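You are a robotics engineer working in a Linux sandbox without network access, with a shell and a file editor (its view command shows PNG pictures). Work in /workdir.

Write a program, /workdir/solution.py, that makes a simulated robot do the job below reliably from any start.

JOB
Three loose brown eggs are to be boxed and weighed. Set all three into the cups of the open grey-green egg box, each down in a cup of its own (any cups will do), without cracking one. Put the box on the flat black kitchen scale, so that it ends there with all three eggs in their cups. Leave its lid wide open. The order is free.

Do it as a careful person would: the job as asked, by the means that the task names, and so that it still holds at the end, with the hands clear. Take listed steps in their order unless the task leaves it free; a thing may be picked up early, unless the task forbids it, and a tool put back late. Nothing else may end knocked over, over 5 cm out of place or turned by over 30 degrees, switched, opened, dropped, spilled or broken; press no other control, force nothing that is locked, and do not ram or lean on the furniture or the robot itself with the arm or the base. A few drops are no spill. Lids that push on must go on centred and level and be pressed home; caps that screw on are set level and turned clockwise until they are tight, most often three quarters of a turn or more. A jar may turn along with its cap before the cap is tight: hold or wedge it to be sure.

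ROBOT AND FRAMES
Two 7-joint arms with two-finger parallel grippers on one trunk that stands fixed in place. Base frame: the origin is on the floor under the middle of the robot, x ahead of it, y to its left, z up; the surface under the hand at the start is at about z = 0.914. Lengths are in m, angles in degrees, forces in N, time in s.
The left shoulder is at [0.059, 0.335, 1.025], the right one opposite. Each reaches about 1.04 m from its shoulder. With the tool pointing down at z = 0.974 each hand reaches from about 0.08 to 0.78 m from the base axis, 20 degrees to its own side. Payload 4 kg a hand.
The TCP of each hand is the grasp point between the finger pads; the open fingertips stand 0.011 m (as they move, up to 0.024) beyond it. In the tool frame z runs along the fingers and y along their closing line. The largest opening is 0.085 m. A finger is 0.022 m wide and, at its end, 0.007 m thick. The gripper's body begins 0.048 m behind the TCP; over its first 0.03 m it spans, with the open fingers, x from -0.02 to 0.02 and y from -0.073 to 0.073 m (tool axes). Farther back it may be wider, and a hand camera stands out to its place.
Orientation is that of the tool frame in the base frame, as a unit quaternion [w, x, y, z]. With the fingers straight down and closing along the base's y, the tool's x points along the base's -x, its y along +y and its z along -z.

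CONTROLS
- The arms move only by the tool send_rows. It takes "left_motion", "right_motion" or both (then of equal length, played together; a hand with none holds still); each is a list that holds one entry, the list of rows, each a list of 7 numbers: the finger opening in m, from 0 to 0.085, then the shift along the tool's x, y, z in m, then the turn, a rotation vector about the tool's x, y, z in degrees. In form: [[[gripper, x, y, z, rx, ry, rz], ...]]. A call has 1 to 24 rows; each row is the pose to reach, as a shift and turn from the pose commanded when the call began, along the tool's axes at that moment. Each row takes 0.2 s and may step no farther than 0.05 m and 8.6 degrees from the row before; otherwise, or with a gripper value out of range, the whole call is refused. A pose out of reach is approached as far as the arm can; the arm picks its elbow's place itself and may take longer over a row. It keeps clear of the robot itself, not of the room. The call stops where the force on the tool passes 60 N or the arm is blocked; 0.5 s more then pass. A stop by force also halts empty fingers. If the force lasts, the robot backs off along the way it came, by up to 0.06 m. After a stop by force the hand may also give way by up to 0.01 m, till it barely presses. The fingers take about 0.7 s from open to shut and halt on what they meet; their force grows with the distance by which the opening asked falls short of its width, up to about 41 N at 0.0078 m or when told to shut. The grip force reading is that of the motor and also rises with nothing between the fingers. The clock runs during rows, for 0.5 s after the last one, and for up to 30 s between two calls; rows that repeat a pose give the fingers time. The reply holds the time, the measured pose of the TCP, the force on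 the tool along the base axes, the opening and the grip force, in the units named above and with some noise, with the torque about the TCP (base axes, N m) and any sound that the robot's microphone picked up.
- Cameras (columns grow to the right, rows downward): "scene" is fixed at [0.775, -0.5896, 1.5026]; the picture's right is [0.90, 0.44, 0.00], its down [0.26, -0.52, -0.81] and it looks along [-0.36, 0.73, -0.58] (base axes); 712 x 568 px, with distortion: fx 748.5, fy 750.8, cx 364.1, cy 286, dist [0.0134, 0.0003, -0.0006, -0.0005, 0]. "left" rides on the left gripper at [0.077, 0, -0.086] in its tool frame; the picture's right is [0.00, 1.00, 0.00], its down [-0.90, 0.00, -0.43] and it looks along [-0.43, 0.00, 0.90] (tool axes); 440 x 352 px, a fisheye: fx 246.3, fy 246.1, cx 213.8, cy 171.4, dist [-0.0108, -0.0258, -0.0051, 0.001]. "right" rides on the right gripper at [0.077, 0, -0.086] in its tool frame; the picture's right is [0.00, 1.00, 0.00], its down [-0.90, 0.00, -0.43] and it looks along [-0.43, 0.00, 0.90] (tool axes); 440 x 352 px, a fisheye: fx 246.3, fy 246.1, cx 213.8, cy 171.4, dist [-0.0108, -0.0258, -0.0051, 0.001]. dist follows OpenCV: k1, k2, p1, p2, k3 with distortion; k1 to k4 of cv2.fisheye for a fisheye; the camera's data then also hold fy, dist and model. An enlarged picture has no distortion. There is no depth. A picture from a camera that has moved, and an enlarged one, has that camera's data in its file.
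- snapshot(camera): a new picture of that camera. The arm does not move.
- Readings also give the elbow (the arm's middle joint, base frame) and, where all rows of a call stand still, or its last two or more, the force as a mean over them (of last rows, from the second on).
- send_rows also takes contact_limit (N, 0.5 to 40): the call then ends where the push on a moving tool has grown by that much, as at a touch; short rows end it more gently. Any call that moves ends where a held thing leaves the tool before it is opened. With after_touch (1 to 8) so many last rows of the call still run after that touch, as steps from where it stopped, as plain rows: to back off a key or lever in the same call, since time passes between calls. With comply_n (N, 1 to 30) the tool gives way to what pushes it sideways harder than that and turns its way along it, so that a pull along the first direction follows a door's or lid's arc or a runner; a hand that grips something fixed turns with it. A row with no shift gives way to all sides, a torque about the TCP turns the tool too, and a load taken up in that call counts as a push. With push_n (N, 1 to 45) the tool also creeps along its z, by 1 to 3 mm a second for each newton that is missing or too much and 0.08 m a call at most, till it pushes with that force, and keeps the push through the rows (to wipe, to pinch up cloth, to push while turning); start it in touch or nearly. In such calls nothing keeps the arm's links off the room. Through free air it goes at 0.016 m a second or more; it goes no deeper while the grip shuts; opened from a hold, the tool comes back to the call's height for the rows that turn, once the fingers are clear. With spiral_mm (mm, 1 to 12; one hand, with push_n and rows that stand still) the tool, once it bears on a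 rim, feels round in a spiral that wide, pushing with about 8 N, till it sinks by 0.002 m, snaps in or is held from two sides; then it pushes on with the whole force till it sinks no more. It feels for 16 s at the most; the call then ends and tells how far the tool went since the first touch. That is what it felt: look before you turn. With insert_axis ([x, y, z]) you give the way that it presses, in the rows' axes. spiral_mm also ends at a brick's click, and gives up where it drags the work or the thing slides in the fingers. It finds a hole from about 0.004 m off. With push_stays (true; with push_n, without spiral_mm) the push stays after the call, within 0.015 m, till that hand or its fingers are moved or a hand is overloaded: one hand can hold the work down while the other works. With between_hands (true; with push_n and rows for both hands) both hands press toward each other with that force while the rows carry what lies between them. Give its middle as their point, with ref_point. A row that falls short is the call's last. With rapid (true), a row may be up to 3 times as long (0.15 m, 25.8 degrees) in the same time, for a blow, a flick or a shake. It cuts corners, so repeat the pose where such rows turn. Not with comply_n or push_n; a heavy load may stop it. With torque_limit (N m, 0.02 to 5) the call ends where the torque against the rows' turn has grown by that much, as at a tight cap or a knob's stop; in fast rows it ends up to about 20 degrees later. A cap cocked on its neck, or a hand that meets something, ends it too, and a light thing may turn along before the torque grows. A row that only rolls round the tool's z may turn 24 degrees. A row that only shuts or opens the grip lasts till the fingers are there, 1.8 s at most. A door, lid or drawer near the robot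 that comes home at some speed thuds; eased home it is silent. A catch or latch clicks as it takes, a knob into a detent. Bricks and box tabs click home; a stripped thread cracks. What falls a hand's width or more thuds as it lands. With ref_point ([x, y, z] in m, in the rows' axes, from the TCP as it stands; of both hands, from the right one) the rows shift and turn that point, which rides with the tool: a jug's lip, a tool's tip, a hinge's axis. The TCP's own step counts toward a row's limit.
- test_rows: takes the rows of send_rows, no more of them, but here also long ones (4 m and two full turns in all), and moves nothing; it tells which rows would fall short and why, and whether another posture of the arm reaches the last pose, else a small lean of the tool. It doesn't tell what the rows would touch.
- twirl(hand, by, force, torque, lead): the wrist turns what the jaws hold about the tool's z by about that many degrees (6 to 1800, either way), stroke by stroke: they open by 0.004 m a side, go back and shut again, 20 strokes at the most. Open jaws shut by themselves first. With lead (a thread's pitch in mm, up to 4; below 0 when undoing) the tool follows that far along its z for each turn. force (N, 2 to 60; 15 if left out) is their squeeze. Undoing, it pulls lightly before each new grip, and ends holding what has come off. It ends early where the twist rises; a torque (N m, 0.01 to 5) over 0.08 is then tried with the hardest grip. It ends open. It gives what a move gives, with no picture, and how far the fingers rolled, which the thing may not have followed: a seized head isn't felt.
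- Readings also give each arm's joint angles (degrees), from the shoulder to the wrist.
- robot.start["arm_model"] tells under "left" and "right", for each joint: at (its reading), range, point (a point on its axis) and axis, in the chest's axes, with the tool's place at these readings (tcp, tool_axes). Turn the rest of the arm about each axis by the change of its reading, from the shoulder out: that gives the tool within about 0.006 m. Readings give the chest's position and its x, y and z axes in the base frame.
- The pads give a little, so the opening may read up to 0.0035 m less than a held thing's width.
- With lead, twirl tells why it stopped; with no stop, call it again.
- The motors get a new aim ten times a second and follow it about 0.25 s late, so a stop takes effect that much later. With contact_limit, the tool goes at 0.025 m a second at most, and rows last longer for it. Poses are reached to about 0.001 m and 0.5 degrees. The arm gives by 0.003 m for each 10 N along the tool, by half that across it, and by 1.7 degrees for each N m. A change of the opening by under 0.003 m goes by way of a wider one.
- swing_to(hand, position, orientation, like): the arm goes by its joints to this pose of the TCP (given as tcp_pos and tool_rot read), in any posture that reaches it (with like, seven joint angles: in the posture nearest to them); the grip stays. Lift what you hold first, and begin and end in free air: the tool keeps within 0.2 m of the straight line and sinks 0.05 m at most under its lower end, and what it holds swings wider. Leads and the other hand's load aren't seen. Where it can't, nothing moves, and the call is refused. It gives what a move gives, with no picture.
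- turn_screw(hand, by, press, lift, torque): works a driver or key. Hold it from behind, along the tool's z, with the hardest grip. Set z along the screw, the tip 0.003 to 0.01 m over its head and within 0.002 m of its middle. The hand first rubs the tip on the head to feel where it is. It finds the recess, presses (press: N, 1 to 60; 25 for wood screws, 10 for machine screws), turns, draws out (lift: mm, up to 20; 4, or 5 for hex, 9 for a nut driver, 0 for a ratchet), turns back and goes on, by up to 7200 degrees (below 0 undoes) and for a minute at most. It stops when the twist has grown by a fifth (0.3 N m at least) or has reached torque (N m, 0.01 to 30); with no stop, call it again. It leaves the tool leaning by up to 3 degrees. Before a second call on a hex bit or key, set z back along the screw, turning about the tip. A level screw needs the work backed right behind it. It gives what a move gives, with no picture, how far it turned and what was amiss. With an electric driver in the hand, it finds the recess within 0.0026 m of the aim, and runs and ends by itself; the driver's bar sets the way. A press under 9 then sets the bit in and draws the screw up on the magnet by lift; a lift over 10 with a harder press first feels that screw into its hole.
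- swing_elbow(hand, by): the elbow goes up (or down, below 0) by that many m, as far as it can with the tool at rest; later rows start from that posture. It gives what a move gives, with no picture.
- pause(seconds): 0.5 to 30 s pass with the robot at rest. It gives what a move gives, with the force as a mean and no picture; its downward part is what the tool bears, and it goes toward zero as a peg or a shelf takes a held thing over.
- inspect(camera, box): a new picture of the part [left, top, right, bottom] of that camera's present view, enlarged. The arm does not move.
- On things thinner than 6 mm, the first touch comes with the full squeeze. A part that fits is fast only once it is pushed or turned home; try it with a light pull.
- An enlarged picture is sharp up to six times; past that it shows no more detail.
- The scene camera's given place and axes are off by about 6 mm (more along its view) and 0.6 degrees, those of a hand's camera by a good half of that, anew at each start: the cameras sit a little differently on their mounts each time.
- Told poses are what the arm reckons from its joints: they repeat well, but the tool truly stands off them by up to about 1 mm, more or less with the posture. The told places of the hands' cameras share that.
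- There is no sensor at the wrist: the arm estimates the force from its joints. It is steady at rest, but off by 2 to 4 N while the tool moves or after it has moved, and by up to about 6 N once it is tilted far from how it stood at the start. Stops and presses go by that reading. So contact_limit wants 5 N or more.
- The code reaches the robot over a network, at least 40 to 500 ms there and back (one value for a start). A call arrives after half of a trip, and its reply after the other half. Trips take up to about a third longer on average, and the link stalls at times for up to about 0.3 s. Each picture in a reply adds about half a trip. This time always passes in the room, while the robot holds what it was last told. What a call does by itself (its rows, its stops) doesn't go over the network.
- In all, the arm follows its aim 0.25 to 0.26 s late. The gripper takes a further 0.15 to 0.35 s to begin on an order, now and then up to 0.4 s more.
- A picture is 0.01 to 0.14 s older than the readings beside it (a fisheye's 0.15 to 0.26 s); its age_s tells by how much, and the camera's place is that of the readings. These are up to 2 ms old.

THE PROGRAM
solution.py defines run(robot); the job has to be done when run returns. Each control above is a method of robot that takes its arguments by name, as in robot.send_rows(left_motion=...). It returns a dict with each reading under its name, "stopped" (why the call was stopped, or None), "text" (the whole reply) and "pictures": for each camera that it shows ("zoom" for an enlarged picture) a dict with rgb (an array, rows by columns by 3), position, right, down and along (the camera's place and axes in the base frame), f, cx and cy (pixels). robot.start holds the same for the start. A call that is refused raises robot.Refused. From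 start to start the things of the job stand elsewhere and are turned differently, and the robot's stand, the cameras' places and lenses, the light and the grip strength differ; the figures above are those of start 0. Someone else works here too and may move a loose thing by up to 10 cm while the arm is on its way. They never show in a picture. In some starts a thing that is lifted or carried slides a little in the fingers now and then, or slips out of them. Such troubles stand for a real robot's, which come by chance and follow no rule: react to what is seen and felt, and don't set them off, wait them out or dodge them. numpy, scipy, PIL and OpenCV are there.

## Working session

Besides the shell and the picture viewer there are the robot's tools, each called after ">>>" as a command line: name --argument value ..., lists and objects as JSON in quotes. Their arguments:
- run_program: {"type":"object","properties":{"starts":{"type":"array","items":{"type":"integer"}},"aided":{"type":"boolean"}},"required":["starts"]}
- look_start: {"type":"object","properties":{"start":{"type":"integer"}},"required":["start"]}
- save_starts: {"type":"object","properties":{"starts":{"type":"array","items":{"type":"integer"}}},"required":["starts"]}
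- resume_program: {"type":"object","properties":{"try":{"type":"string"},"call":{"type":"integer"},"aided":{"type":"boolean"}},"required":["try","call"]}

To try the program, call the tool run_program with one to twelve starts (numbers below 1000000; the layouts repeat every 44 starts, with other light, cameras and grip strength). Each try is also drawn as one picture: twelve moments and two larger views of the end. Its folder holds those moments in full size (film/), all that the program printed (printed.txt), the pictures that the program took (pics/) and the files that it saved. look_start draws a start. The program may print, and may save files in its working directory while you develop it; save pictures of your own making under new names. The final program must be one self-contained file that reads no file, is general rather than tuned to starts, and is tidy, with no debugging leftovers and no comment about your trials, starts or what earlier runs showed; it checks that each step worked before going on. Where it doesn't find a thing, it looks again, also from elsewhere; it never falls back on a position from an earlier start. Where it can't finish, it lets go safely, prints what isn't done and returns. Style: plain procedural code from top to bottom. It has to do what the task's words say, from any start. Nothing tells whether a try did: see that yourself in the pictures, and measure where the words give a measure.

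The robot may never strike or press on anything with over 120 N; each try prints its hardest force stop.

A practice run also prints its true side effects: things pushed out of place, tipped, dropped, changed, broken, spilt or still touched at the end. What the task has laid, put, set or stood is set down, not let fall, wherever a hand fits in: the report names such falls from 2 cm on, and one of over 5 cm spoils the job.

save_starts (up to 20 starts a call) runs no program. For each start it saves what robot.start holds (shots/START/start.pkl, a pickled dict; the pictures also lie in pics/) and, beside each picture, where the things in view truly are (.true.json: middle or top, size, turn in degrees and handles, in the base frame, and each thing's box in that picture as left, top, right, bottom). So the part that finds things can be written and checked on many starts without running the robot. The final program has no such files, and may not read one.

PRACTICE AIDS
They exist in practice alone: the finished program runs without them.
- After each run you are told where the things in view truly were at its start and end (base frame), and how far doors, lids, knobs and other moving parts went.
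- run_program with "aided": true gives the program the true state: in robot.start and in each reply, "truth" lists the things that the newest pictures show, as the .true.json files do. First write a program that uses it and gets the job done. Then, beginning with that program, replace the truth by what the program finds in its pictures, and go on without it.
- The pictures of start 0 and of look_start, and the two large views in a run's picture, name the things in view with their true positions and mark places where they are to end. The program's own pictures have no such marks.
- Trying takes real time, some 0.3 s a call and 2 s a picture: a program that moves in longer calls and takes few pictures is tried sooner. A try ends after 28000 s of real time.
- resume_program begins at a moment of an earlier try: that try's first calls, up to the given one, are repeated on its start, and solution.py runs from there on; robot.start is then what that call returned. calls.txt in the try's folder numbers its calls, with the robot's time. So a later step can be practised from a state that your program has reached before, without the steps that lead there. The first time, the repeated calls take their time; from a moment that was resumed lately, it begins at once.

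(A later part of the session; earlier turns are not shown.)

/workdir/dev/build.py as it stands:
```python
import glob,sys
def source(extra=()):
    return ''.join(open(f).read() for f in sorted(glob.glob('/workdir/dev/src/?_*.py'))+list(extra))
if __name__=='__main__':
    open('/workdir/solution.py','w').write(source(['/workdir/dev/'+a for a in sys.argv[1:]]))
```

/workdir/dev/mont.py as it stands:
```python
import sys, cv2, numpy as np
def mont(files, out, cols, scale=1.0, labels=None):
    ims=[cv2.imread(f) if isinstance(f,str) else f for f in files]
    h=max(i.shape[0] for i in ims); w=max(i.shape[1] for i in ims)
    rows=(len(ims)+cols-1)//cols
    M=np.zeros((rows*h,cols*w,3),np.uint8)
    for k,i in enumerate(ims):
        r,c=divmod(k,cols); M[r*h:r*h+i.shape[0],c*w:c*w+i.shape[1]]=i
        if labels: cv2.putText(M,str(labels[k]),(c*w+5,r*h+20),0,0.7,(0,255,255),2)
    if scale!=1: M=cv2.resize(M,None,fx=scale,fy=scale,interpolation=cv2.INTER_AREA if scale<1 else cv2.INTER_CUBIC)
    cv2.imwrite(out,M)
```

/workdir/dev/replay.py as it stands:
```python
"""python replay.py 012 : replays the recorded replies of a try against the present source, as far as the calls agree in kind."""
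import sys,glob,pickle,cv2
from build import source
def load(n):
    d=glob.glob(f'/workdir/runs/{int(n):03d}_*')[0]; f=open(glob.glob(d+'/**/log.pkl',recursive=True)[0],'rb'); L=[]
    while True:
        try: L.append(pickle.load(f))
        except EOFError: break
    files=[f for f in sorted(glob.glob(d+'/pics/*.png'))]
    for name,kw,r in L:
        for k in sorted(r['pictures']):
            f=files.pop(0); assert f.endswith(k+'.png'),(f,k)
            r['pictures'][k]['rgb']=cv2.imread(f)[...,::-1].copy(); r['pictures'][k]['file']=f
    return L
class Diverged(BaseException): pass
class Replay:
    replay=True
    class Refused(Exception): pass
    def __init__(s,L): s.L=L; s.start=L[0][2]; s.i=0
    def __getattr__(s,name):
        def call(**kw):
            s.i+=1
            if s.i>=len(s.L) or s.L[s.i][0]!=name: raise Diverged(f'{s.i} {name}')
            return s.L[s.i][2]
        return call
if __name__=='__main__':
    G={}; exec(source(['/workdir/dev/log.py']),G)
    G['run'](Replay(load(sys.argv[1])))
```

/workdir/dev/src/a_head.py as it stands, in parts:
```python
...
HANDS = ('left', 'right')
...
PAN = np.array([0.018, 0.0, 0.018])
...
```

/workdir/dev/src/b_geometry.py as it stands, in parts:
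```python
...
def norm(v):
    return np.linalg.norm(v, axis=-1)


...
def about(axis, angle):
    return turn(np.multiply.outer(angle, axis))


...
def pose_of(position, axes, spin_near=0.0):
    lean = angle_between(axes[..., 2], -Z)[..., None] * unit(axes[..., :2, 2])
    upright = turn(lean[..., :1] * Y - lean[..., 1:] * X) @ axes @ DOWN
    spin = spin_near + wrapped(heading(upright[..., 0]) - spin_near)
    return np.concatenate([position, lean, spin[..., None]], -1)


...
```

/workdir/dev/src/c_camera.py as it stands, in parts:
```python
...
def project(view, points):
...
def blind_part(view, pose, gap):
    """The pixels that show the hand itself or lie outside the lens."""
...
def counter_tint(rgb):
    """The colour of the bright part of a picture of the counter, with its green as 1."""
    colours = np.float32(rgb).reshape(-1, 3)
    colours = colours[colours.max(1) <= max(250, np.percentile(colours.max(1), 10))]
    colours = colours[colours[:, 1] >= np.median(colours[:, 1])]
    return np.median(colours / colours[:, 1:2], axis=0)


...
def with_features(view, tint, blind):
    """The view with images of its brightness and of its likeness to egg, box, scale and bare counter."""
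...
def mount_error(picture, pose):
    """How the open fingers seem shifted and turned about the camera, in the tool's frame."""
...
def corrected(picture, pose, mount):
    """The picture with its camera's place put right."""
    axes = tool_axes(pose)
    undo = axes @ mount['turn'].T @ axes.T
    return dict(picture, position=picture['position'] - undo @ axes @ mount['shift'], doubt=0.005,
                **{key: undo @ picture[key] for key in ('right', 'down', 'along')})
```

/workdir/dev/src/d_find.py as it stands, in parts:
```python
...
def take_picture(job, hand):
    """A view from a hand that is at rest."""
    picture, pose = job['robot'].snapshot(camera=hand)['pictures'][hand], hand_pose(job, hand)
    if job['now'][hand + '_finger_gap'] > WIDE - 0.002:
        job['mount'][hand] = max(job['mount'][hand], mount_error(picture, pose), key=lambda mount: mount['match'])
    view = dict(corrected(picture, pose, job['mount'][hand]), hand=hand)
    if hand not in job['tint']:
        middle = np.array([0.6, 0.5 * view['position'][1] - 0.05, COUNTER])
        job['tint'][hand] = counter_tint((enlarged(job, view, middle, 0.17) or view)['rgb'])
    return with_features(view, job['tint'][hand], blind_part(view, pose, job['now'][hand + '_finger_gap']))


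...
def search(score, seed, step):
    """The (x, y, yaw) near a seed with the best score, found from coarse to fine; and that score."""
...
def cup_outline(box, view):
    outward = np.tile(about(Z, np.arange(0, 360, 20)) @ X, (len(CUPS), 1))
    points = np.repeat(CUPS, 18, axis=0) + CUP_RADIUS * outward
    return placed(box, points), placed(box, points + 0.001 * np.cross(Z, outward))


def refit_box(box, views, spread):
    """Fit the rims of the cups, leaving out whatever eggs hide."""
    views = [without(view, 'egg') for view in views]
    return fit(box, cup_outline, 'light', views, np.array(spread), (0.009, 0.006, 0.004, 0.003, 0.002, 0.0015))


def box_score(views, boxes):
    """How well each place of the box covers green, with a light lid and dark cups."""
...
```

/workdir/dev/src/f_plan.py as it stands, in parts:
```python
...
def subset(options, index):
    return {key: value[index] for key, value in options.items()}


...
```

>>> run_program --starts '[45,46,48,49,50,51,52,53,54,55,27,40]' --aided true

```text
start 45: the program ran to its end; ended at 267 s after 137 calls; force stops 0; side effects: none; picture: runs/014_start45/film.png
truly, at the start (base frame, m): egg middle [0.365, 0.102, 0.933], turned -96.0 degrees; egg box middle [0.376, -0.248, 0.943], turned 121.0 degrees; egg middle [0.537, -0.16, 0.941], turned 122.0 degrees; egg middle [0.593, -0.344, 0.933], turned -157.0 degrees; kitchen scale pan top [0.673, 0.18, 0.932], turned -90.0 degrees; egg box lid middle [0.278, -0.307, 0.935], turned to 150.0 degrees (shut 0.0, open 150.0); kitchen scale tare button middle [0.569, 0.125, 0.933], slid to -0.0 (shut 0.0, open 0.002); tea towel middle [0.399, 0.26, 0.917], its own corners [[0.304, 0.122, 0.915], [0.31, 0.121, 0.917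], [0.31, 0.131, 0.918], [0.307, 0.132, 0.919]], 26% lying open; kitchen scale middle [0.655, 0.18, 0.923], turned -90.0 degrees
truly, at the end (base frame, m): egg middle [0.628, 0.148, 0.962], turned -37.0 degrees; egg box middle [0.675, 0.18, 0.949], turned -120.0 degrees; egg middle [0.722, 0.21, 0.963], turned -112.0 degrees; egg middle [0.678, 0.237, 0.963], turned -150.0 degrees; kitchen scale pan top [0.673, 0.18, 0.932], turned -90.0 degrees; tea towel middle [0.399, 0.26, 0.917], its own corners [[0.304, 0.122, 0.915], [0.31, 0.121, 0.917], [0.31, 0.131, 0.918], [0.307, 0.132, 0.919]], 26% lying open; kitchen scale tare button middle [0.569, 0.125, 0.933], slid to -0.0 (shut 0.0, open 0.002)
truly, parts that move: egg box lid turns from 0 (shut) to 150 (open) degrees: 150 at the start, 150 to 150 on the way, 150 at the end; kitchen scale tare button slides from 0 (shut) to 2 (open) mm: -0 at the start, -0 to -0 on the way, -0 at the end; dial turns from 0 (shut) to 355 (open) degrees: 0 at the start, 0 to 0 on the way, 0 at the end
The box is on the scale with all three eggs in their cups.

start 46: the program ran to its end; ended at 169 s after 110 calls; force stops 0; side effects: none; picture: runs/014_start46/film.png
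truly, at the start (base frame, m): egg middle [0.766, -0.079, 0.933], turned 106.0 degrees; egg box middle [0.541, -0.067, 0.943], turned 12.0 degrees; egg middle [0.438, -0.187, 0.941], turned 175.0 degrees; egg middle [0.692, -0.251, 0.933], turned -10.0 degrees; kitchen scale pan top [0.723, 0.18, 0.932], turned -90.0 degrees; egg box lid middle [0.517, 0.044, 0.935], turned to 150.0 degrees (shut 0.0, open 150.0); tea towel middle [0.449, 0.26, 0.917], its own corners [[0.354, 0.122, 0.915], [0.36, 0.121, 0.917], [0.36, 0.131, 0.918], [0.357, 0.133, 0.919]], 26% lying open; kitchen scale tare button middle [0.619, 0.125, 0.933], slid to -0.0 (shut 0.0, open 0.002); kitchen scale middle [0.705, 0.18, 0.923], turned -90.0 degrees
truly, at the end (base frame, m): egg middle [0.737, 0.238, 0.963], turned -104.0 degrees; egg box middle [0.72, 0.184, 0.949], turned -134.0 degrees; egg middle [0.666, 0.164, 0.963], turned -143.0 degrees; egg middle [0.704, 0.13, 0.962], turned 106.0 degrees; kitchen scale pan top [0.723, 0.18, 0.932], turned -90.0 degrees; tea towel middle [0.449, 0.26, 0.917], its own corners [[0.354, 0.122, 0.915], [0.36, 0.121, 0.917], [0.36, 0.131, 0.918], [0.357, 0.133, 0.919]], 26% lying open; kitchen scale tare button middle [0.619, 0.125, 0.933], slid to -0.0 (shut 0.0, open 0.002)
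truly, parts that move: egg box lid turns from 0 (shut) to 150 (open) degrees: 150 at the start, 150 to 150 on the way, 150 at the end; kitchen scale tare button slides from 0 (shut) to 2 (open) mm: -0 at the start, -0 to -0 on the way, -0 at the end; tomato ketchup bottle flip lid turns from 0 (shut) to 150 (open) degrees: -0 at the start, -0 to -0 on the way, -0 at the end; dial turns from 0 (shut) to 355 (open) degrees: 0 at the start, 0 to 0 on the way, 0 at the end
The box is on the scale with all three eggs in their cups.

start 48: the program ran to its end; ended at 153 s after 98 calls; force stops 0; side effects: none; picture: runs/014_start48/film.png
truly, at the start (base frame, m): egg middle [0.349, 0.145, 0.933], turned -150.0 degrees; egg box middle [0.437, -0.094, 0.943], turned 173.0 degrees; egg middle [0.646, 0.044, 0.941], turned -3.0 degrees; egg middle [0.479, -0.471, 0.933], turned -170.0 degrees; kitchen scale pan top [0.723, 0.23, 0.932], turned -90.0 degrees; egg box lid middle [0.423, -0.207, 0.935], turned to 150.0 degrees (shut 0.0, open 150.0); tea towel middle [0.449, 0.31, 0.917], its own corners [[0.354, 0.172, 0.915], [0.36, 0.171, 0.917], [0.36, 0.181, 0.918], [0.357, 0.182, 0.919]], 26% lying open; kitchen scale tare button middle [0.619, 0.175, 0.933], slid to -0.0 (shut 0.0, open 0.002); kitchen scale middle [0.705, 0.23, 0.923], turned -90.0 degrees
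truly, at the end (base frame, m): egg middle [0.673, 0.218, 0.963], turned -29.0 degrees; egg box middle [0.726, 0.237, 0.949], turned -135.0 degrees; egg middle [0.707, 0.183, 0.963], turned -10.0 degrees; egg middle [0.746, 0.29, 0.963], turned -133.0 degrees; kitchen scale pan top [0.723, 0.23, 0.932], turned -90.0 degrees; tea towel middle [0.449, 0.31, 0.917], its own corners [[0.354, 0.172, 0.915], [0.36, 0.171, 0.917], [0.36, 0.181, 0.918], [0.357, 0.182, 0.919]], 26% lying open; kitchen scale tare button middle [0.619, 0.175, 0.933], slid to -0.0 (shut 0.0, open 0.002)
truly, parts that move: egg box lid turns from 0 (shut) to 150 (open) degrees: 150 at the start, 150 to 150 on the way, 150 at the end; kitchen scale tare button slides from 0 (shut) to 2 (open) mm: -0 at the start, -0 to -0 on the way, -0 at the end
The box is on the scale with all three eggs in their cups.

start 49: the program ran to its end; ended at 176 s after 106 calls; force stops 0; side effects: none; picture: runs/014_start49/film.png
truly, at the start (base frame, m): egg middle [0.494, -0.012, 0.933], turned -22.0 degrees; egg box middle [0.567, -0.29, 0.943], turned -97.0 degrees; egg middle [0.688, 0.072, 0.941], turned 18.0 degrees; egg middle [0.479, -0.063, 0.933], turned -161.0 degrees; kitchen scale pan top [0.773, 0.23, 0.932], turned -90.0 degrees; tea towel middle [0.499, 0.31, 0.917], its own corners [[0.404, 0.172, 0.915], [0.41, 0.171, 0.917], [0.41, 0.181, 0.918], [0.407, 0.182, 0.919]], 26% lying open; egg box lid middle [0.68, -0.303, 0.935], turned to 150.0 degrees (shut 0.0, open 150.0); kitchen scale tare button middle [0.669, 0.175, 0.933], slid to -0.0 (shut 0.0, open 0.002)
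truly, at the end (base frame, m): egg middle [0.794, 0.281, 0.963], turned 16.0 degrees; egg box middle [0.769, 0.23, 0.949], turned -89.0 degrees; egg middle [0.742, 0.279, 0.962], turned 9.0 degrees; egg middle [0.745, 0.179, 0.963], turned 165.0 degrees; kitchen scale pan top [0.773, 0.23, 0.932], turned -90.0 degrees; tea towel middle [0.499, 0.31, 0.917], its own corners [[0.404, 0.172, 0.915], [0.41, 0.171, 0.917], [0.41, 0.181, 0.918], [0.407, 0.182, 0.919]], 26% lying open
truly, parts that move: egg box lid turns from 0 (shut) to 150 (open) degrees: 150 at the start, 150 to 150 on the way, 150 at the end; kitchen scale tare button slides from 0 (shut) to 2 (open) mm: -0 at the start, -0 to -0 on the way, -0 at the end
The box is on the scale with all three eggs in their cups.

start 50: the program ran to its end; ended at 256 s after 146 calls; force stops 0; side effects: egg was let fall 2 cm into its place; picture: runs/014_start50/film.png
truly, at the start (base frame, m): egg middle [0.745, 0.111, 0.933], turned 37.0 degrees; egg box middle [0.634, -0.183, 0.943], turned -85.0 degrees; egg middle [0.594, 0.1, 0.941], turned 104.0 degrees; egg middle [0.516, -0.239, 0.933], turned -74.0 degrees; kitchen scale pan top [0.773, 0.23, 0.932], turned -90.0 degrees; tea towel middle [0.499, 0.31, 0.917], its own corners [[0.404, 0.172, 0.915], [0.41, 0.171, 0.917], [0.41, 0.181, 0.918], [0.407, 0.183, 0.919]], 26% lying open; kitchen scale tare button middle [0.669, 0.175, 0.933], slid to -0.0 (shut 0.0, open 0.002)
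truly, at the end (base frame, m): egg middle [0.763, 0.283, 0.963], turned 63.0 degrees; egg box middle [0.767, 0.227, 0.949], turned -58.0 degrees; egg middle [0.771, 0.171, 0.963], turned 106.0 degrees; egg middle [0.72, 0.258, 0.963], turned 92.0 degrees; kitchen scale pan top [0.773, 0.23, 0.932], turned -90.0 degrees; tea towel middle [0.499, 0.31, 0.917], its own corners [[0.404, 0.172, 0.915], [0.41, 0.171, 0.917], [0.41, 0.181, 0.918], [0.407, 0.183, 0.919]], 26% lying open
truly, parts that move: kitchen scale tare button slides from 0 (shut) to 2 (open) mm: -0 at the start, -0 to -0 on the way, -0 at the end; egg box lid turns from 0 (shut) to 150 (open) degrees: 150 at the start, 150 to 150 on the way, 150 at the end; dial turns from 0 (shut) to 355 (open) degrees: 0 at the start, 0 to 0 on the way, 0 at the end; tomato ketchup bottle flip lid turns from 0 (shut) to 150 (open) degrees: -0 at the start, -0 to -0 on the way, -0 at the end
The box is on the scale with all three eggs in their cups.

start 51: the program ran to its end; ended at 141 s after 91 calls; force stops 0; side effects: none; picture: runs/014_start51/film.png
truly, at the start (base frame, m): egg middle [0.606, -0.044, 0.933], turned 156.0 degrees; egg box middle [0.415, -0.064, 0.943], turned 155.0 degrees; egg middle [0.557, 0.061, 0.941], turned -17.0 degrees; egg middle [0.433, -0.361, 0.933], turned -67.0 degrees; kitchen scale pan top [0.723, 0.28, 0.932], turned -90.0 degrees; egg box lid middle [0.367, -0.167, 0.935], turned to 150.0 degrees (shut 0.0, open 150.0); tea towel middle [0.449, 0.36, 0.917], its own corners [[0.354, 0.222, 0.915], [0.36, 0.221, 0.917], [0.36, 0.231, 0.918], [0.357, 0.232, 0.919]], 26% lying open; kitchen scale tare button middle [0.619, 0.225, 0.933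], slid to -0.0 (shut 0.0, open 0.002)
truly, at the end (base frame, m): egg middle [0.661, 0.255, 0.963], turned -46.0 degrees; egg box middle [0.714, 0.275, 0.949], turned -134.0 degrees; egg middle [0.696, 0.22, 0.963], turned -11.0 degrees; egg middle [0.731, 0.327, 0.963], turned 101.0 degrees; kitchen scale pan top [0.723, 0.28, 0.932], turned -90.0 degrees
truly, parts that move: egg box lid turns from 0 (shut) to 150 (open) degrees: 150 at the start, 150 to 150 on the way, 150 at the end; kitchen scale tare button slides from 0 (shut) to 2 (open) mm: -0 at the start, -0 to -0 on the way, -0 at the end; dial turns from 0 (shut) to 355 (open) degrees: 0 at the start, 0 to 0 on the way, 0 at the end
The box is on the scale with all three eggs in their cups.

start 52: the program ran to its end; ended at 200 s after 126 calls; force stops 0; side effects: none; picture: runs/014_start52/film.png
truly, at the start (base frame, m): egg middle [0.354, 0.103, 0.933], turned -95.0 degrees; egg box middle [0.594, -0.275, 0.943], turned -145.0 degrees; egg middle [0.447, -0.129, 0.941], turned -66.0 degrees; egg middle [0.464, -0.483, 0.933], turned -92.0 degrees; kitchen scale pan top [0.723, 0.18, 0.932], turned -90.0 degrees; kitchen scale tare button middle [0.619, 0.125, 0.933], slid to -0.0 (shut 0.0, open 0.002); tea towel middle [0.449, 0.26, 0.917], its own corners [[0.354, 0.122, 0.915], [0.36, 0.121, 0.917], [0.36, 0.131, 0.918], [0.357, 0.133, 0.919]], 26% lying open; egg box lid middle [0.659, -0.368, 0.935], turned to 150.0 degrees (shut 0.0, open 150.0); kitchen scale middle [0.705, 0.18, 0.923], turned -90.0 degrees
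truly, at the end (base frame, m): egg middle [0.679, 0.14, 0.963], turned -32.0 degrees; egg box middle [0.717, 0.183, 0.949], turned -105.0 degrees; egg middle [0.707, 0.238, 0.963], turned -30.0 degrees; egg middle [0.729, 0.129, 0.963], turned 118.0 degrees; kitchen scale pan top [0.723, 0.18, 0.932], turned -90.0 degrees; tea towel middle [0.449, 0.26, 0.917], its own corners [[0.354, 0.122, 0.915], [0.36, 0.121, 0.917], [0.36, 0.131, 0.918], [0.357, 0.133, 0.919]], 26% lying open; kitchen scale tare button middle [0.619, 0.125, 0.933], slid to -0.0 (shut 0.0, open 0.002)
truly, parts that move: kitchen scale tare button slides from 0 (shut) to 2 (open) mm: -0 at the start, -0 to -0 on the way, -0 at the end; egg box lid turns from 0 (shut) to 150 (open) degrees: 150 at the start, 150 to 150 on the way, 150 at the end
The box is on the scale with all three eggs in their cups.

start 53: the program ran to its end; ended at 148 s after 89 calls; force stops 0; side effects: egg was let fall 2 cm into its place; picture: runs/014_start53/film.png
truly, at the start (base frame, m): egg middle [0.404, 0.041, 0.933], turned 16.0 degrees; egg box middle [0.701, 0.036, 0.943], turned -121.0 degrees; egg middle [0.399, -0.016, 0.941], turned 176.0 degrees; egg middle [0.409, -0.107, 0.933], turned -71.0 degrees; kitchen scale pan top [0.723, 0.28, 0.932], turned -90.0 degrees; tea towel middle [0.449, 0.36, 0.917], its own corners [[0.354, 0.222, 0.915], [0.36, 0.221, 0.917], [0.36, 0.231, 0.918], [0.357, 0.232, 0.919]], 26% lying open; kitchen scale tare button middle [0.619, 0.225, 0.933], slid to -0.0 (shut 0.0, open 0.002)
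truly, at the end (base frame, m): egg middle [0.698, 0.228, 0.963], turned -2.0 degrees; egg box middle [0.723, 0.279, 0.949], turned -90.0 degrees; egg middle [0.747, 0.228, 0.963], turned -159.0 degrees; egg middle [0.699, 0.331, 0.963], turned 104.0 degrees; kitchen scale pan top [0.723, 0.28, 0.932], turned -90.0 degrees; kitchen scale tare button middle [0.619, 0.225, 0.933], slid to -0.0 (shut 0.0, open 0.002)
truly, parts that move: kitchen scale tare button slides from 0 (shut) to 2 (open) mm: -0 at the start, -0 to -0 on the way, -0 at the end; egg box lid turns from 0 (shut) to 150 (open) degrees: 150 at the start, 150 to 150 on the way, 150 at the end; tomato ketchup bottle flip lid turns from 0 (shut) to 150 (open) degrees: -0 at the start, -0 to -0 on the way, -0 at the end; dial turns from 0 (shut) to 355 (open) degrees: 0 at the start, 0 to 0 on the way, 0 at the end
The box is on the scale with all three eggs in their cups.

start 54: the program ran to its end; ended at 162 s after 110 calls; force stops 0; side effects: none; picture: runs/014_start54/film.png
truly, at the start (base frame, m): egg middle [0.61, -0.045, 0.933], turned -26.0 degrees; egg box middle [0.369, -0.123, 0.943], turned -170.0 degrees; egg middle [0.363, 0.008, 0.941], turned 162.0 degrees; egg middle [0.462, -0.349, 0.933], turned -27.0 degrees; kitchen scale pan top [0.673, 0.23, 0.932], turned -90.0 degrees; egg box lid middle [0.389, -0.235, 0.935], turned to 150.0 degrees (shut 0.0, open 150.0); kitchen scale tare button middle [0.569, 0.175, 0.933], slid to -0.0 (shut 0.0, open 0.002); tea towel middle [0.399, 0.31, 0.917], its own corners [[0.304, 0.172, 0.915], [0.31, 0.171, 0.917], [0.31, 0.181, 0.918], [0.307, 0.182, 0.919]], 26% lying open; skimmer middle [0.715, -0.385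, 0.923], turned 1.0 degrees; kitchen scale middle [0.655, 0.23, 0.923], turned -90.0 degrees; raw chicken nugget middle [0.642, -0.536, 0.933], turned 94.0 degrees; raw chicken nugget middle [0.6, -0.57, 0.933], turned -89.0 degrees
truly, at the end (base frame, m): egg middle [0.636, 0.193, 0.962], turned 38.0 degrees; egg box middle [0.674, 0.235, 0.949], turned -105.0 degrees; egg middle [0.665, 0.29, 0.963], turned -149.0 degrees; egg middle [0.686, 0.179, 0.963], turned 120.0 degrees; kitchen scale pan top [0.673, 0.23, 0.932], turned -90.0 degrees; kitchen scale tare button middle [0.569, 0.175, 0.933], slid to -0.0 (shut 0.0, open 0.002); tea towel middle [0.399, 0.31, 0.917], its own corners [[0.304, 0.172, 0.915], [0.31, 0.171, 0.917], [0.31, 0.181, 0.918], [0.307, 0.182, 0.919]], 26% lying open
truly, parts that move: egg box lid turns from 0 (shut) to 150 (open) degrees: 150 at the start, 150 to 150 on the way, 150 at the end; kitchen scale tare button slides from 0 (shut) to 2 (open) mm: -0 at the start, -0 to -0 on the way, -0 at the end; tomato ketchup bottle flip lid turns from 0 (shut) to 150 (open) degrees: -0 at the start, -0 to -0 on the way, -0 at the end; dial turns from 0 (shut) to 355 (open) degrees: 0 at the start, 0 to 0 on the way, 0 at the end
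The box is on the scale with all three eggs in their cups.

start 55: the program ran to its end; ended at 177 s after 108 calls; force stops 0; side effects: none; picture: runs/014_start55/film.png
truly, at the start (base frame, m): egg middle [0.604, 0.148, 0.933], turned 158.0 degrees; egg box middle [0.653, -0.135, 0.943], turned -180.0 degrees; egg middle [0.658, 0.107, 0.941], turned 85.0 degrees; egg middle [0.565, -0.307, 0.933], turned -72.0 degrees; kitchen scale pan top [0.723, 0.28, 0.932], turned -90.0 degrees; trivet middle [0.49, 0.67, 0.923], turned -90.0 degrees; egg box lid middle [0.653, -0.248, 0.935], turned to 150.0 degrees (shut 0.0, open 150.0); tea towel middle [0.449, 0.36, 0.917], its own corners [[0.354, 0.222, 0.915], [0.36, 0.221, 0.917], [0.36, 0.231, 0.918], [0.357, 0.233, 0.919]], 26% lying open; skimmer middle [0.765, -0.335, 0.923], turned 1.0 degrees; raw chicken nugget middle [0.65, -0.52, 0.933], turned -89.0 degrees; raw chicken nugget middle [0.692, -0.486, 0.933], turned 94.0 degrees
truly, at the end (base frame, m): egg middle [0.71, 0.337, 0.963], turned -91.0 degrees; egg box middle [0.721, 0.282, 0.949], turned -106.0 degrees; egg middle [0.681, 0.24, 0.963], turned 84.0 degrees; egg middle [0.729, 0.227, 0.963], turned 111.0 degrees; kitchen scale pan top [0.723, 0.28, 0.932], turned -90.0 degrees
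truly, parts that move: egg box lid turns from 0 (shut) to 150 (open) degrees: 150 at the start, 150 to 150 on the way, 150 at the end; kitchen scale tare button slides from 0 (shut) to 2 (open) mm: -0 at the start, -0 to -0 on the way, -0 at the end; dial turns from 0 (shut) to 355 (open) degrees: 0 at the start, 0 to 0 on the way, 0 at the end
The box is on the scale with all three eggs in their cups.

start 27: the program ran to its end; ended at 255 s after 186 calls; force stops 0; side effects: none; picture: runs/014_start27/film.png
truly, at the start (base frame, m): egg middle [0.667, 0.077, 0.933], turned 76.0 degrees; egg box middle [0.754, -0.178, 0.943], turned -139.0 degrees; egg middle [0.411, -0.01, 0.941], turned 123.0 degrees; egg middle [0.63, -0.351, 0.933], turned -127.0 degrees; kitchen scale pan top [0.773, 0.23, 0.932], turned -90.0 degrees; trivet middle [0.54, 0.62, 0.923], turned -90.0 degrees; tea towel middle [0.499, 0.31, 0.917], its own corners [[0.404, 0.172, 0.915], [0.41, 0.171, 0.917], [0.41, 0.181, 0.918], [0.407, 0.183, 0.919]], 26% lying open
truly, at the end (base frame, m): egg middle [0.755, 0.174, 0.963], turned -2.0 degrees; egg box middle [0.765, 0.229, 0.949], turned -75.0 degrees; egg middle [0.727, 0.272, 0.963], turned 151.0 degrees; egg middle [0.776, 0.285, 0.963], turned -166.0 degrees; kitchen scale pan top [0.773, 0.23, 0.932], turned -90.0 degrees; tea towel middle [0.499, 0.31, 0.917], its own corners [[0.404, 0.172, 0.915], [0.41, 0.171, 0.917], [0.41, 0.181, 0.918], [0.407, 0.183, 0.919]], 26% lying open
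truly, parts that move: kitchen scale tare button slides from 0 (shut) to 2 (open) mm: -0 at the start, -0 to -0 on the way, -0 at the end; egg box lid turns from 0 (shut) to 150 (open) degrees: 150 at the start, 150 to 150 on the way, 150 at the end; dial turns from 0 (shut) to 355 (open) degrees: 0 at the start, 0 to 0 on the way, 0 at the end; tomato ketchup bottle flip lid turns from 0 (shut) to 150 (open) degrees: -0 at the start, -0 to -0 on the way, -0 at the end
The box is on the scale with all three eggs in their cups.

start 40: the program ran to its end; ended at 239 s after 135 calls; force stops 0; side effects: none; picture: runs/014_start40/film.png
truly, at the start (base frame, m): egg middle [0.657, 0.125, 0.933], turned -115.0 degrees; egg box middle [0.793, -0.148, 0.943], turned -57.0 degrees; egg middle [0.531, -0.158, 0.941], turned -103.0 degrees; egg middle [0.479, -0.402, 0.933], turned 90.0 degrees; kitchen scale pan top [0.773, 0.23, 0.932], turned -90.0 degrees; trivet middle [0.54, 0.62, 0.923], turned -90.0 degrees; tea towel middle [0.499, 0.31, 0.917], its own corners [[0.404, 0.172, 0.915], [0.41, 0.171, 0.917], [0.41, 0.181, 0.918], [0.407, 0.182, 0.919]], 26% lying open
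truly, at the end (base frame, m): egg middle [0.722, 0.199, 0.962], turned -18.0 degrees; egg box middle [0.77, 0.229, 0.949], turned -122.0 degrees; egg middle [0.819, 0.259, 0.963], turned -112.0 degrees; egg middle [0.776, 0.284, 0.963], turned 137.0 degrees; kitchen scale pan top [0.773, 0.23, 0.932], turned -90.0 degrees; tea towel middle [0.499, 0.31, 0.917], its own corners [[0.404, 0.172, 0.915], [0.41, 0.171, 0.917], [0.41, 0.181, 0.918], [0.407, 0.182, 0.919]], 26% lying open
truly, parts that move: kitchen scale tare button slides from 0 (shut) to 2 (open) mm: -0 at the start, -0 to -0 on the way, -0 at the end; egg box lid turns from 0 (shut) to 150 (open) degrees: 150 at the start, 150 to 150 on the way, 150 at the end; dial turns from 0 (shut) to 355 (open) degrees: 0 at the start, 0 to 0 on the way, 0 at the end; tomato ketchup bottle flip lid turns from 0 (shut) to 150 (open) degrees: -0 at the start, -0 to -0 on the way, -0 at the end
The box is on the scale with all three eggs in their cups.
```

```bash
cd /workdir/dev; cat > summ.py <<'E'
import sys,glob,re
for d in sorted(glob.glob(f'/workdir/runs/{int(sys.argv[1]):03d}_*')):
    L=open(glob.glob(d+'/**/log.txt',recursive=True)[0]).read().split('\n'); out=[]; prev=0
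    for i,l in enumerate(L):
        m=re.match(r'\[(\d+) (\d+)s\] +(\w+) ?(?:\((\d+)s\))? ?(.*)',l)
        if not m: continue
        n,t,f,c,r=m.groups(); n=int(n)
        if f=='next_plan':
            w=r.split(); out.append(f"|{n}:{w[0][0].upper()}{w[1][0]}{'' if 'True' in w[2] else '~'}{w[4]}" if len(w)>2 else 'NOPLAN')
        elif f=='survey' and n-prev>(19 if prev==0 else 8): out.append(f'survey{n-prev}')
        elif f=='STOP': out.append('stop' if 'changed by' in l else f'STOP[{l[-60:]}]')
        elif f=='drive' and 'STOP' not in L[i-1]: out.append(f'SHORT@{n}')
        elif f=='free_hand': out.append('FREE')
        elif f in('take_box','take_egg','carry_egg','carry_box','look_at_egg') and r.startswith('None'): out.append(f+'-None')
        elif f in('lower','grip_egg','set_egg_down','set_box_down','look_at_held_egg') and r.startswith('False'): out.append(f+'-False')
        elif f=='look_at_held_egg':
            z=float(re.search(r'in hand \[.*?, .*?, (.*?)\]',r).group(1))
            if z>18.5: out.append(f'slid{z:.0f}')
        if f not in('drive','STOP','survey'): prev=n
    print(d.split('start')[1],' '.join(out))
E
python summ.py 14
```

```text
27 survey32 |32:Br~6.1 take_box-None SHORT@36 FREE survey19 |55:Br~3.0 survey21 |89:Bl2.2 survey23 |125:El2.0 |148:El2.5 |167:El2.7
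40 |16:Br~6.5 SHORT@24 carry_box-None SHORT@25 SHORT@26 carry_box-None stop stop lower-False SHORT@30 FREE SHORT@31 SHORT@32 |38:Bl2.2 |56:El6.3 |74:El7.0 |94:El4.0 carry_egg-None FREE |117:El4.5
45 |16:Bl1.4 |34:El1.9 |52:El2.3 |71:El2.5 carry_egg-None FREE |94:El2.2 carry_egg-None FREE |117:El2.4
46 |16:Bl1.8 |35:El2.1 |54:El2.2 |72:Er~1.4 |90:El3.1
48 |16:Bl1.5 take_box-None FREE |25:Bl1.5 |43:El2.5 |61:El4.7 |80:El2.9
49 |16:Br~3.3 |34:Bl2.7 |52:El2.2 |70:El1.6 |88:El3.1
50 |16:Br~1.8 |34:Bl2.5 |54:El2.5 |74:El3.8 |92:El~7.3 take_egg-None FREE |105:El~8.2 |127:El3.5
51 |16:Bl1.3 |34:El4.3 |55:El2.4 |73:El3.6
52 |16:Br~1.8 |34:Bl1.4 |52:El1.8 |70:El2.1 |88:Er~0.7 |106:El2.4
53 |15:Bl3.9 |33:El1.7 |51:El2.0 |71:El3.4
54 |15:Bl1.4 |33:El3.8 |51:El1.9 stop |70:Er~0.9 |88:El2.7
55 |16:Br~0.7 |34:Bl1.5 |52:El2.7 |70:El3.6 |90:El2.6
```

```bash
cd /workdir/runs; f() { awk -v a=$2 -v b=$3 '/^\[/{n=substr($1,2)+0} n>=a&&n<=b' 014_start$1/log.txt | cut -c1-200; }; echo 27; f 27 32 40; echo 40; f 40 21 38;  echo 45; f 45 71 84; echo 50; f 50 92 100; echo 48; f 48 16 25
```

```text
27
[32 34s] survey (5s) None 
     scale [0.754, 0.231, 0.914] y-0 m0.50 err[-1, 1, 0]
     box [0.751, -0.172, 0.914] y-139 t16 m0.37 err[1, 1, -2] y0 t-0
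     egg [0.662, 0.081, 0.933] ax[0.8, -0.5, -0.2] m0.89 err[0, 1, -1] 17d cup None
     egg [0.411, -0.01, 0.936] ax[-0.0, -0.0, 1.0] m0.95 err[0, 0, 1] 1d cup None
     egg [0.628, -0.346, 0.934] ax[0.6, -0.7, -0.2] m0.91 err[1, 0, 0] 12d cup None
[32 34s] next_plan (0s) box right final=False cost 6.1 grip [0.75, -0.21, 0.96, 10.53, -12.04, -228.82] place [0.53, -0.0, 0.95, 11.0, -19.05, -240.0] cup None
[34 38s] take_box (0s) None
     [0.751, -0.172, 0.914] y-139 t16 m0.37 err[-65, -18, -2] y28 t-0 gap 85.2 F 0.0 w [-1.3, -1.4, -2.1]
[36 41s] drive (0s) short [-0.001, 0.0, -0.013, 0.119, -0.042, 0.105]
[36 41s] free_hand (0s) !!
40
[21 33s] lower (0s) True off [-0.2, -0.1, -0.2] gap 28.5 F 0.1 w [-0.7, 1.4, 1.2]
[23 36s] take_box (0s) box right final=False cost 5.9 grip [0.76, -0.14, 0.97, 13.45, 8.67, -147.19] place [0.54, 0.07, 0.95, 22.63, -22.63, -225.0] cup None
     [0.788, -0.151, 0.914] y-57 t16 m0.43 err[-1, 0, -42] y-0 t1 gap 18.3 F 21.1 w [-0.6, -0.3, -0.4]
[24 40s] drive (0s) short [0.013, -0.012, 0.001, -0.274, 1.868, 4.374]
[24 40s] carry_box (0s) None [0.554, 0.022, 0.954] y-131 t1 m0.00 err[1, 0, -1] y-0 t0
[25 41s] drive (0s) short [0.0, 0.0, -0.03, 0.063, -0.144, 0.0]
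[26 42s] drive (0s) short [0.013, -0.012, 0.001, -0.212, 1.511, 4.209]
[26 42s] carry_box (0s) None [0.554, 0.022, 0.954] y-131 t1 m0.00 err[1, 0, -1] y-0 t0
[27 46s]    STOP stopped in row 13 (right hand): the force on the tool changed by as mu
[27 46s] drive (0s) short [-0.0, 0.001, 0.108, 0.118, -0.064, -0.041]
[28 47s]    STOP stopped in row 3 (right hand): the force on the tool changed by as muc
[28 47s] drive (0s) short [-0.0, 0.001, 0.108, 0.118, -0.064, -0.041]
[28 47s] lower (0s) False off [-0.3, 0.7, 108.4] gap 18.3 F 21.2 w [-1.3, 1.7, 2.3]
[30 50s] drive (0s) short [-0.0, -0.001, -0.018, -0.078, 0.102, -0.153]
[30 50s] free_hand (0s) !!
[31 52s] drive (0s) short [0.167, 0.391, -0.309, -15.423, -23.861, -45.667]
[32 53s] drive (0s) short [0.0, 0.0, -0.173, 0.0, 0.0, 0.0]
[38 65s] survey (1s) None 
     scale [0.755, 0.226, 0.914] y0 m0.55 err[0, -4, 0]
     box [0.551, 0.024, 0.914] y-130 t16 m0.43 err[0, -2, -2] y0 t0
     egg [0.662, 0.118, 0.934] ax[-0.7, 0.7, -0.2] m0.88 err[2, -3, 0] 20d cup None
     egg [0.532, -0.161, 0.936] ax[-0.0, -0.0, 1.0] m0.94 err[1, -3, 1] 1d cup None
     egg [0.486, -0.407, 0.935] ax[-1.0, 0.3, -0.1] m0.88 err[2, -3, 2] 16d cup None
[38 65s] next_plan (0s) box left final=True cost 2.2 grip [0.56, -0.02, 0.96, -0.0, 0.0, -219.73] place [0.78, 0.19, 0.97, 13.86, -8.0, -210.0] cup None
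45
[71 132s] survey (1s) None 
     scale [0.663, 0.182, 0.914] y0 m0.55 err[8, 2, 0]
     box [0.676, 0.179, 0.932] y-119 t-0 m0.40 err[1, -1, 0] y1 t-0
     egg [0.678, 0.237, 0.971] ax[-0.0, 0.0, -1.0] m0.86 err[0, 0, 2] 5d cup 0
     egg [0.628, 0.149, 0.97] ax[0.0, -0.0, -1.0] m0.81 err[0, 1, 3] 21d cup 2
     egg [0.539, -0.161, 0.936] ax[-0.0, 0.0, 1.0] m0.96 err[1, -1, 0] 2d cup None
[71 132s] next_plan (0s) egg left final=True cost 2.5 grip [0.54, -0.16, 0.95, 5.47, -8.37, 131.01] place [0.67, 0.12, 0.99, 6.97, -3.93, 150.57] cup 5
[73 139s] look_at_egg (0s) [0.538, -0.161, 0.936] ax[-0.0, -0.0, 1.0] m0.96 err[1, -1, 0] 1d
[75 145s] lower (0s) True off [-0.3, -0.1, -0.2] gap 59.2 F 0.0 w [-0.3, 0.8, 0.1]
[77 148s] grip_egg (0s) True gap 40.8 F 10.8 w [0.3, 0.9, 0.5]
[78 150s] take_egg (0s) egg left final=True cost 2.3 grip [0.54, -0.16, 0.95, 6.44, -7.65, 140.41] place [0.67, 0.12, 0.99, 8.87, -5.0, 150.57] cup 5
[80 154s] look_at_held_egg (0s) True [0.673, 0.125, 1.036] ax[-0.0, -0.0, 1.0] m0.00 err[1, 0, 0] 1d in hand [-0.6, -0.2, 14.4] gap 40.8 F 10.4 w [0.7, -0.5, -0.2]
[80 154s] carry_egg (0s) None box [0.676, 0.179, 0.932] y-119 t-0 m0.40 err[1, -1, 0] y1 t-0
[83 160s] look_at_held_egg (0s) True [0.481, -0.017, 0.966] ax[-0.0, -0.0, 1.0] m0.00 err[1, 0, -1] 1d in hand [-0.5, -0.4, 14.3] gap 40.8 F 10.2 w [0.6, 0.7, -0.7]
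[83 160s] carry_egg (0s) ([0.479, -0.015, 0.95, 3.441, -9.389, 120.408], None) box [0.676, 0.179, 0.932] y-119 t-0 m0.40 err[1, -1, 0] y1 t-0
50
[92 147s] survey (1s) None 
     scale [0.758, 0.232, 0.914] y-1 m0.57 err[3, 1, 0]
     box [0.768, 0.228, 0.932] y-58 t-0 m0.36 err[1, 1, 0] y-0 t-0
     egg [0.72, 0.259, 0.972] ax[0.0, -0.0, -1.0] m0.91 err[0, 1, 3] 8d cup 0
     egg [0.772, 0.171, 0.959] ax[-0.2, 0.0, 1.0] m0.87 err[0, 1, 2] 7d cup 2
     egg [0.75, 0.108, 0.935] ax[-0.7, 0.7, -0.1] m0.84 err[1, 1, 2] 10d cup None
[92 147s] next_plan (1s) egg left final=False cost 7.3 grip [0.74, 0.11, 0.94, 29.75, 32.42, 49.58] place [0.49, 0.02, 0.94, -16.87, -40.64, 249.58] cup None
[94 155s] look_at_egg (0s) [0.749, 0.106, 0.934] ax[-0.6, 0.8, -0.1] m0.87 err[0, -1, 0] 5d
[96 159s] look_at_egg (0s) [0.75, 0.107, 0.933] ax[-0.7, 0.7, -0.1] m0.90 err[1, -1, -1] 9d
[98 164s] look_at_egg (0s) [0.749, 0.107, 0.933] ax[-0.7, 0.7, -0.1] m0.88 err[1, 0, -1] 5d
[98 164s] take_egg (2s) None
[100 167s] free_hand (0s) !!
48
[16 13s] survey (3s) None 
     scale [0.711, 0.236, 0.914] y-0 m0.52 err[6, 6, 0]
     box [0.438, -0.086, 0.914] y173 t16 m0.41 err[1, 2, -2] y0 t0
     egg [0.646, 0.047, 0.936] ax[-0.0, -0.0, 1.0] m0.94 err[0, 3, 1] 1d cup None
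     egg [0.481, -0.463, 0.934] ax[-0.1, -1.0, -0.2] m0.91 err[1, 2, 0] 16d cup None
     egg [0.35, 0.141, 0.935] ax[-0.2, 0.9, -0.3] m0.89 err[0, 1, 1] 18d cup None
[16 13s] next_plan (0s) box left final=True cost 1.5 grip [0.43, -0.1, 0.96, 17.97, 13.5, 170.77] place [0.73, 0.23, 0.97, 11.31, 11.31, 225.0] cup None
[18 25s] take_box (0s) None
     [0.438, -0.086, 0.914] y173 t16 m0.41 err[-67, 51, -2] y37 t0 gap 85.3 F 0.0 w [-1.7, 1.0, -0.9]
[20 28s] free_hand (0s) !!
[25 31s] survey (1s) None 
     scale [0.711, 0.236, 0.914] y-0 m0.52 err[6, 6, 0]
     box [0.51, -0.136, 0.914] y136 t16 m0.42 err[2, 3, -2] y-0 t0
     egg [0.646, 0.047, 0.936] ax[-0.0, -0.0, 1.0] m0.94 err[0, 3, 1] 1d cup None
     egg [0.481, -0.463, 0.934] ax[-0.1, -1.0, -0.2] m0.91 err[1, 2, 0] 16d cup None
     egg [0.35, 0.141, 0.935] ax[-0.2, 0.9, -0.3] m0.89 err[0, 1, 1] 18d cup None
[25 31s] next_plan (0s) box left final=True cost 1.5 grip [0.5, -0.14, 0.96, 22.48, -0.1, 133.62] place [0.73, 0.23, 0.97, 11.31, 11.31, 225.0] cup None
```

```bash
cd /workdir/dev; cat > falls.py <<'E'
import sys,glob,pickle,numpy as np
def calls(d):
    f=open(glob.glob(d+'/**/log.pkl',recursive=True)[0],'rb'); L=[]
    while True:
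        try: L.append(pickle.load(f))
        except EOFError: return L
if __name__=='__main__':
  for d in sorted(glob.glob(f'/workdir/runs/{int(sys.argv[1]):03d}_*')):
    L=calls(d); out=[]
    for i in range(1,len(L)-1):
        n,kw,r=L[i]
        if n=='send_rows' and 'contact_limit' in kw and 'left_motion' in kw and r['left_grasp_force']>3 and r['left_finger_gap']>0.035 and r['left_tcp_pos'][2]>0.97 and 'contact_limit' not in L[i+1][1]:
            p=np.array(r['left_tcp_pos']); E=lambda r:min((t for t in r['truth'] if t['name']=='egg'),key=lambda t:np.linalg.norm(t['centre']-p))
            a,b=E(r),E(L[i+2][2]); out.append(f"{i}:{1000*(a['centre'][2]-b['centre'][2]):.0f}mm(xy{1000*np.linalg.norm(np.subtract(a['centre'],b['centre'])[:2]):.0f},t{a['tilt']}>{b['tilt']})")
    print(d.split('start')[1],' '.join(out))
E
python falls.py 14; python - <<'E'
import sys; sys.path.insert(0,'/workdir/dev')
from falls import calls
L=calls('/workdir/runs/014_start40')
for i in (24,25,31,32): print(i,L[i][2]['text'][:330].replace('\n',' '))
E
```

```text
27 139:12mm(xy1,t178>170) 160:12mm(xy1,t179>163) 179:19mm(xy1,t1>6)
40 67:11mm(xy2,t143>156) 86:18mm(xy3,t18>17) 128:11mm(xy2,t158>171)
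45 45:12mm(xy6,t166>159) 64:11mm(xy1,t178>172) 130:10mm(xy1,t179>171)
46 47:15mm(xy3,t179>167) 65:20mm(xy4,t2>11) 102:14mm(xy2,t164>164)
48 54:11mm(xy2,t175>170) 73:14mm(xy4,t170>172) 91:20mm(xy2,t6>9)
49 63:12mm(xy1,t165>166) 81:12mm(xy2,t178>169) 99:24mm(xy6,t1>21)
50 67:11mm(xy4,t176>171) 85:22mm(xy2,t14>16) 139:10mm(xy1,t167>166)
51 47:14mm(xy0,t167>171) 66:11mm(xy4,t175>166) 84:19mm(xy1,t4>10)
52 63:10mm(xy3,t166>165) 81:18mm(xy2,t2>2) 119:10mm(xy3,t175>169)
53 44:12mm(xy1,t173>166) 64:11mm(xy1,t178>172) 82:21mm(xy5,t6>11)
54 44:13mm(xy1,t155>158) 63:23mm(xy18,t35>15) 103:10mm(xy3,t175>170)
55 63:11mm(xy0,t176>174) 83:11mm(xy3,t169>171) 101:18mm(xy6,t3>20)
24 clock: 40.0 left_tcp_pos: [0.3791, 0.1202, 1.3] left_tool_rot: [0.068, 0.921, -0.207, 0.324] left_wrist_force: [0.4, 2.9, -0.6] left_ft_torque: [-0.55, 0.0, -0.26] left_finger_gap: 0.085 left_grasp_force: 0.0 left_joint angles: [21.9, -14.2, -12.2, 83.5, 3.6, 72.3, -9.4] left_elbow: [-0.0351, 0.374, 1.4319] right_tcp_pos: [0.547
25 clock: 41.0 left_tcp_pos: [0.3791, 0.12, 1.3001] left_tool_rot: [0.068, 0.921, -0.207, 0.324] left_wrist_force: [0.3, 3.0, -0.6] left_ft_torque: [-0.57, 0.01, -0.23] left_finger_gap: 0.085 left_grasp_force: 0.0 left_joint angles: [21.9, -14.2, -12.2, 83.5, 3.6, 72.3, -9.4] left_elbow: [-0.0351, 0.374, 1.4319] right_tcp_pos: [0.5
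31 clock: 51.6 left_tcp_pos: [0.3791, 0.1201, 1.3001] left_tool_rot: [0.068, 0.921, -0.207, 0.324] left_wrist_force: [0.4, 2.6, -0.8] left_ft_torque: [-0.56, 0.01, -0.29] left_finger_gap: 0.085 left_grasp_force: 0.0 left_joint angles: [21.9, -14.2, -12.2, 83.5, 3.6, 72.3, -9.4] left_elbow: [-0.0351, 0.374, 1.4319] right_tcp_pos: [0
32 clock: 52.6 left_tcp_pos: [0.3791, 0.1201, 1.3001] left_tool_rot: [0.068, 0.921, -0.207, 0.324] left_wrist_force: [0.3, 2.6, -0.8] left_ft_torque: [-0.51, 0.0, -0.28] left_finger_gap: 0.085 left_grasp_force: 0.0 left_joint angles: [21.9, -14.2, -12.2, 83.5, 3.6, 72.3, -9.4] left_elbow: [-0.0351, 0.374, 1.4319] right_tcp_pos: [0.
```

```bash
cd /workdir/dev; cat > hook.py <<'E'
"""helper: replay a try with hooks"""
import sys,glob,pickle,cv2,io,contextlib
from build import source
import replay
def load(run,start):
    d=glob.glob(f'/workdir/runs/{int(run):03d}_start{start}')[0]; f=open(glob.glob(d+'/**/log.pkl',recursive=True)[0],'rb'); L=[]
    while True:
        try: L.append(pickle.load(f))
        except EOFError: break
    files=sorted(glob.glob(d+'/pics/*.png'))
    for name,kw,r in L:
        for k in sorted(r['pictures']):
            f=files.pop(0); assert f.endswith(k+'.png'),(f,k)
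            r['pictures'][k]['file']=f
    return L
def rgb(p):
    if 'rgb' not in p: p['rgb']=cv2.imread(p['file'])[...,::-1].copy()
    return p
exec(source())
np.set_printoptions(suppress=True,precision=3,linewidth=200)
def hp(s,h):
    w,x,y,z=s[h+'_tool_rot']; return pose_of(np.array(s[h+'_tcp_pos']),Rotation.from_quat([x,y,z,w]).as_matrix())
def tworld(T):
    w=dict(eggs=[],box=None,scale=None)
    for t in T:
        if t['name']=='egg':
            a=about(Z,t['yaw'])@about(X,t['tilt'])@Z; w['eggs'].append(dict(at=np.array(t['centre'])-0.0055*a,axis=a,centre=np.array(t['centre'])))
        elif t['name']=='egg box':
            R=about(Z,t['yaw'])@about(X,-t['tilt']); w['box']=dict(at=np.array(t['centre'])-0.017*R[:,2],axes=R)
        elif t['name']=='kitchen scale pan': R=about(Z,t['yaw']+90); w['scale']=dict(at=np.array(t['top'])-R@PAN,axes=R)
    return w
def views_of(L,want=lambda i,name,hand,now:True):
    """yield (index, view with features, readings, truth world) for recorded pictures"""
    s=L[0][2]; mount={h:mount_error(rgb(s['pictures'][h]),hp(s,h)) for h in HANDS}; tint={}; now=s
    for i,(name,kw,r) in enumerate(L):
        if 'left_tcp_pos' in r: now=r
        if name=='inspect' and kw['camera'] not in tint: tint[kw['camera']]=counter_tint(rgb(r['pictures']['zoom'])['rgb'])
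    now=s
    for i,(name,kw,r) in enumerate(L):
        if 'left_tcp_pos' in r: now=r
        if name in('snapshot','inspect') and want(i,name,kw['camera'],now):
            h=kw['camera']; pose=hp(now,h); v=dict(corrected(rgb(r['pictures'][h if name=='snapshot' else 'zoom']),pose,mount[h]),hand=h)
            yield i,with_features(v,tint[h],blind_part(v,pose,now[h+'_finger_gap'])),now,tworld(r.get('truth',[]))
def featim(v):
    im=np.dstack([v['dark']*255+v['bare']*70,v['green']*255+v['bare']*70,v['egg']*255+v['bare']*70]); im[np.isnan(im)]=30
    return np.uint8(np.clip(im,0,255))
def draw(v,pts,col=(0,255,255),im=None):
    im=v['rgb'][...,::-1].copy() if im is None else im
    for p in project(v,pts):
        if np.isfinite(p).all() and abs(p).max()<5000: cv2.circle(im,tuple(np.int32(np.round(p))),1,col,-1)
    return im
from mont import mont
E
cat > hov.py <<'E'
from hook import *
ims=[];lab=[]
for st in (45,46,48,49,50,51,52,53,54,55,27,40):
    L=load(14,st); out=[]
    for i,v,now,w in views_of(L,lambda i,n,h,now:n=='snapshot' and 0.035<now[h+'_finger_gap']<0.05 and now[h+'_tcp_pos'][2]>1.0):
        if not w['box']: continue
        b=refit_box(w['box'],[v],(0.003,0.003,0,0,0,2)); sc=box_score([v],subset(w['box'],None))[0]
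        out.append(f"m{b['match']:.2f} s{b['seen']:.2f} e{1000*norm(b['at']-w['box']['at']):.0f} c{sc:.2f}")
        if b['match']<0.42: ims+=[draw(v,cup_outline(b,v)[0]),featim(v)]; lab+=[f'{st}/{i}','']
    print(st,' | '.join(out))
mont(ims[:16],'a.png',4,0.85,labels=lab)
E
OMP_NUM_THREADS=1 python hov.py
```

```text
45 m0.46 s0.72 e1 c1.08 | m0.63 s0.24 e0 c0.86 | m0.29 s0.48 e4 c0.95 | m0.58 s0.13 e1 c0.89 | m0.56 s0.14 e1 c0.88
46 m0.48 s0.75 e1 c1.09 | m0.40 s0.76 e2 c1.02 | m0.45 s0.64 e2 c0.91
48 m0.47 s0.69 e3 c1.08 | m0.51 s0.21 e1 c0.77 | m0.36 s0.44 e1 c0.92
49 m0.44 s0.76 e2 c1.08 | m0.37 s0.25 e1 c0.88 | m0.36 s0.52 e1 c0.98
50 m0.48 s0.68 e1 c1.08 | m0.46 s0.56 e1 c1.02 | m0.54 s0.22 e1 c0.91
51 m0.36 s0.85 e2 c0.81 | m0.46 s0.56 e1 c1.01 | m0.23 s0.52 e3 c0.91
52 m0.40 s0.68 e1 c1.04 | m0.47 s0.69 e1 c1.03 | m0.58 s0.21 e1 c0.86
53 m0.47 s0.70 e1 c1.05 | m0.47 s0.48 e1 c1.00 | m0.41 s0.43 e2 c0.91
54 m0.35 s0.69 e2 c0.97 | m0.33 s0.81 e1 c1.07 | m0.69 s0.17 e2 c0.85
55 m0.39 s0.72 e1 c1.07 | m0.52 s0.35 e1 c0.94 | m0.46 s0.61 e2 c0.91
27 m0.47 s0.74 e1 c1.04 | m0.55 s0.76 e3 c0.97 | m0.45 s0.58 e1 c0.96
40 m0.49 s0.67 e1 c0.99 | m0.39 s0.79 e2 c0.90 | m0.33 s0.45 e3 c0.90 | m0.50 s0.13 e4 c0.87
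```

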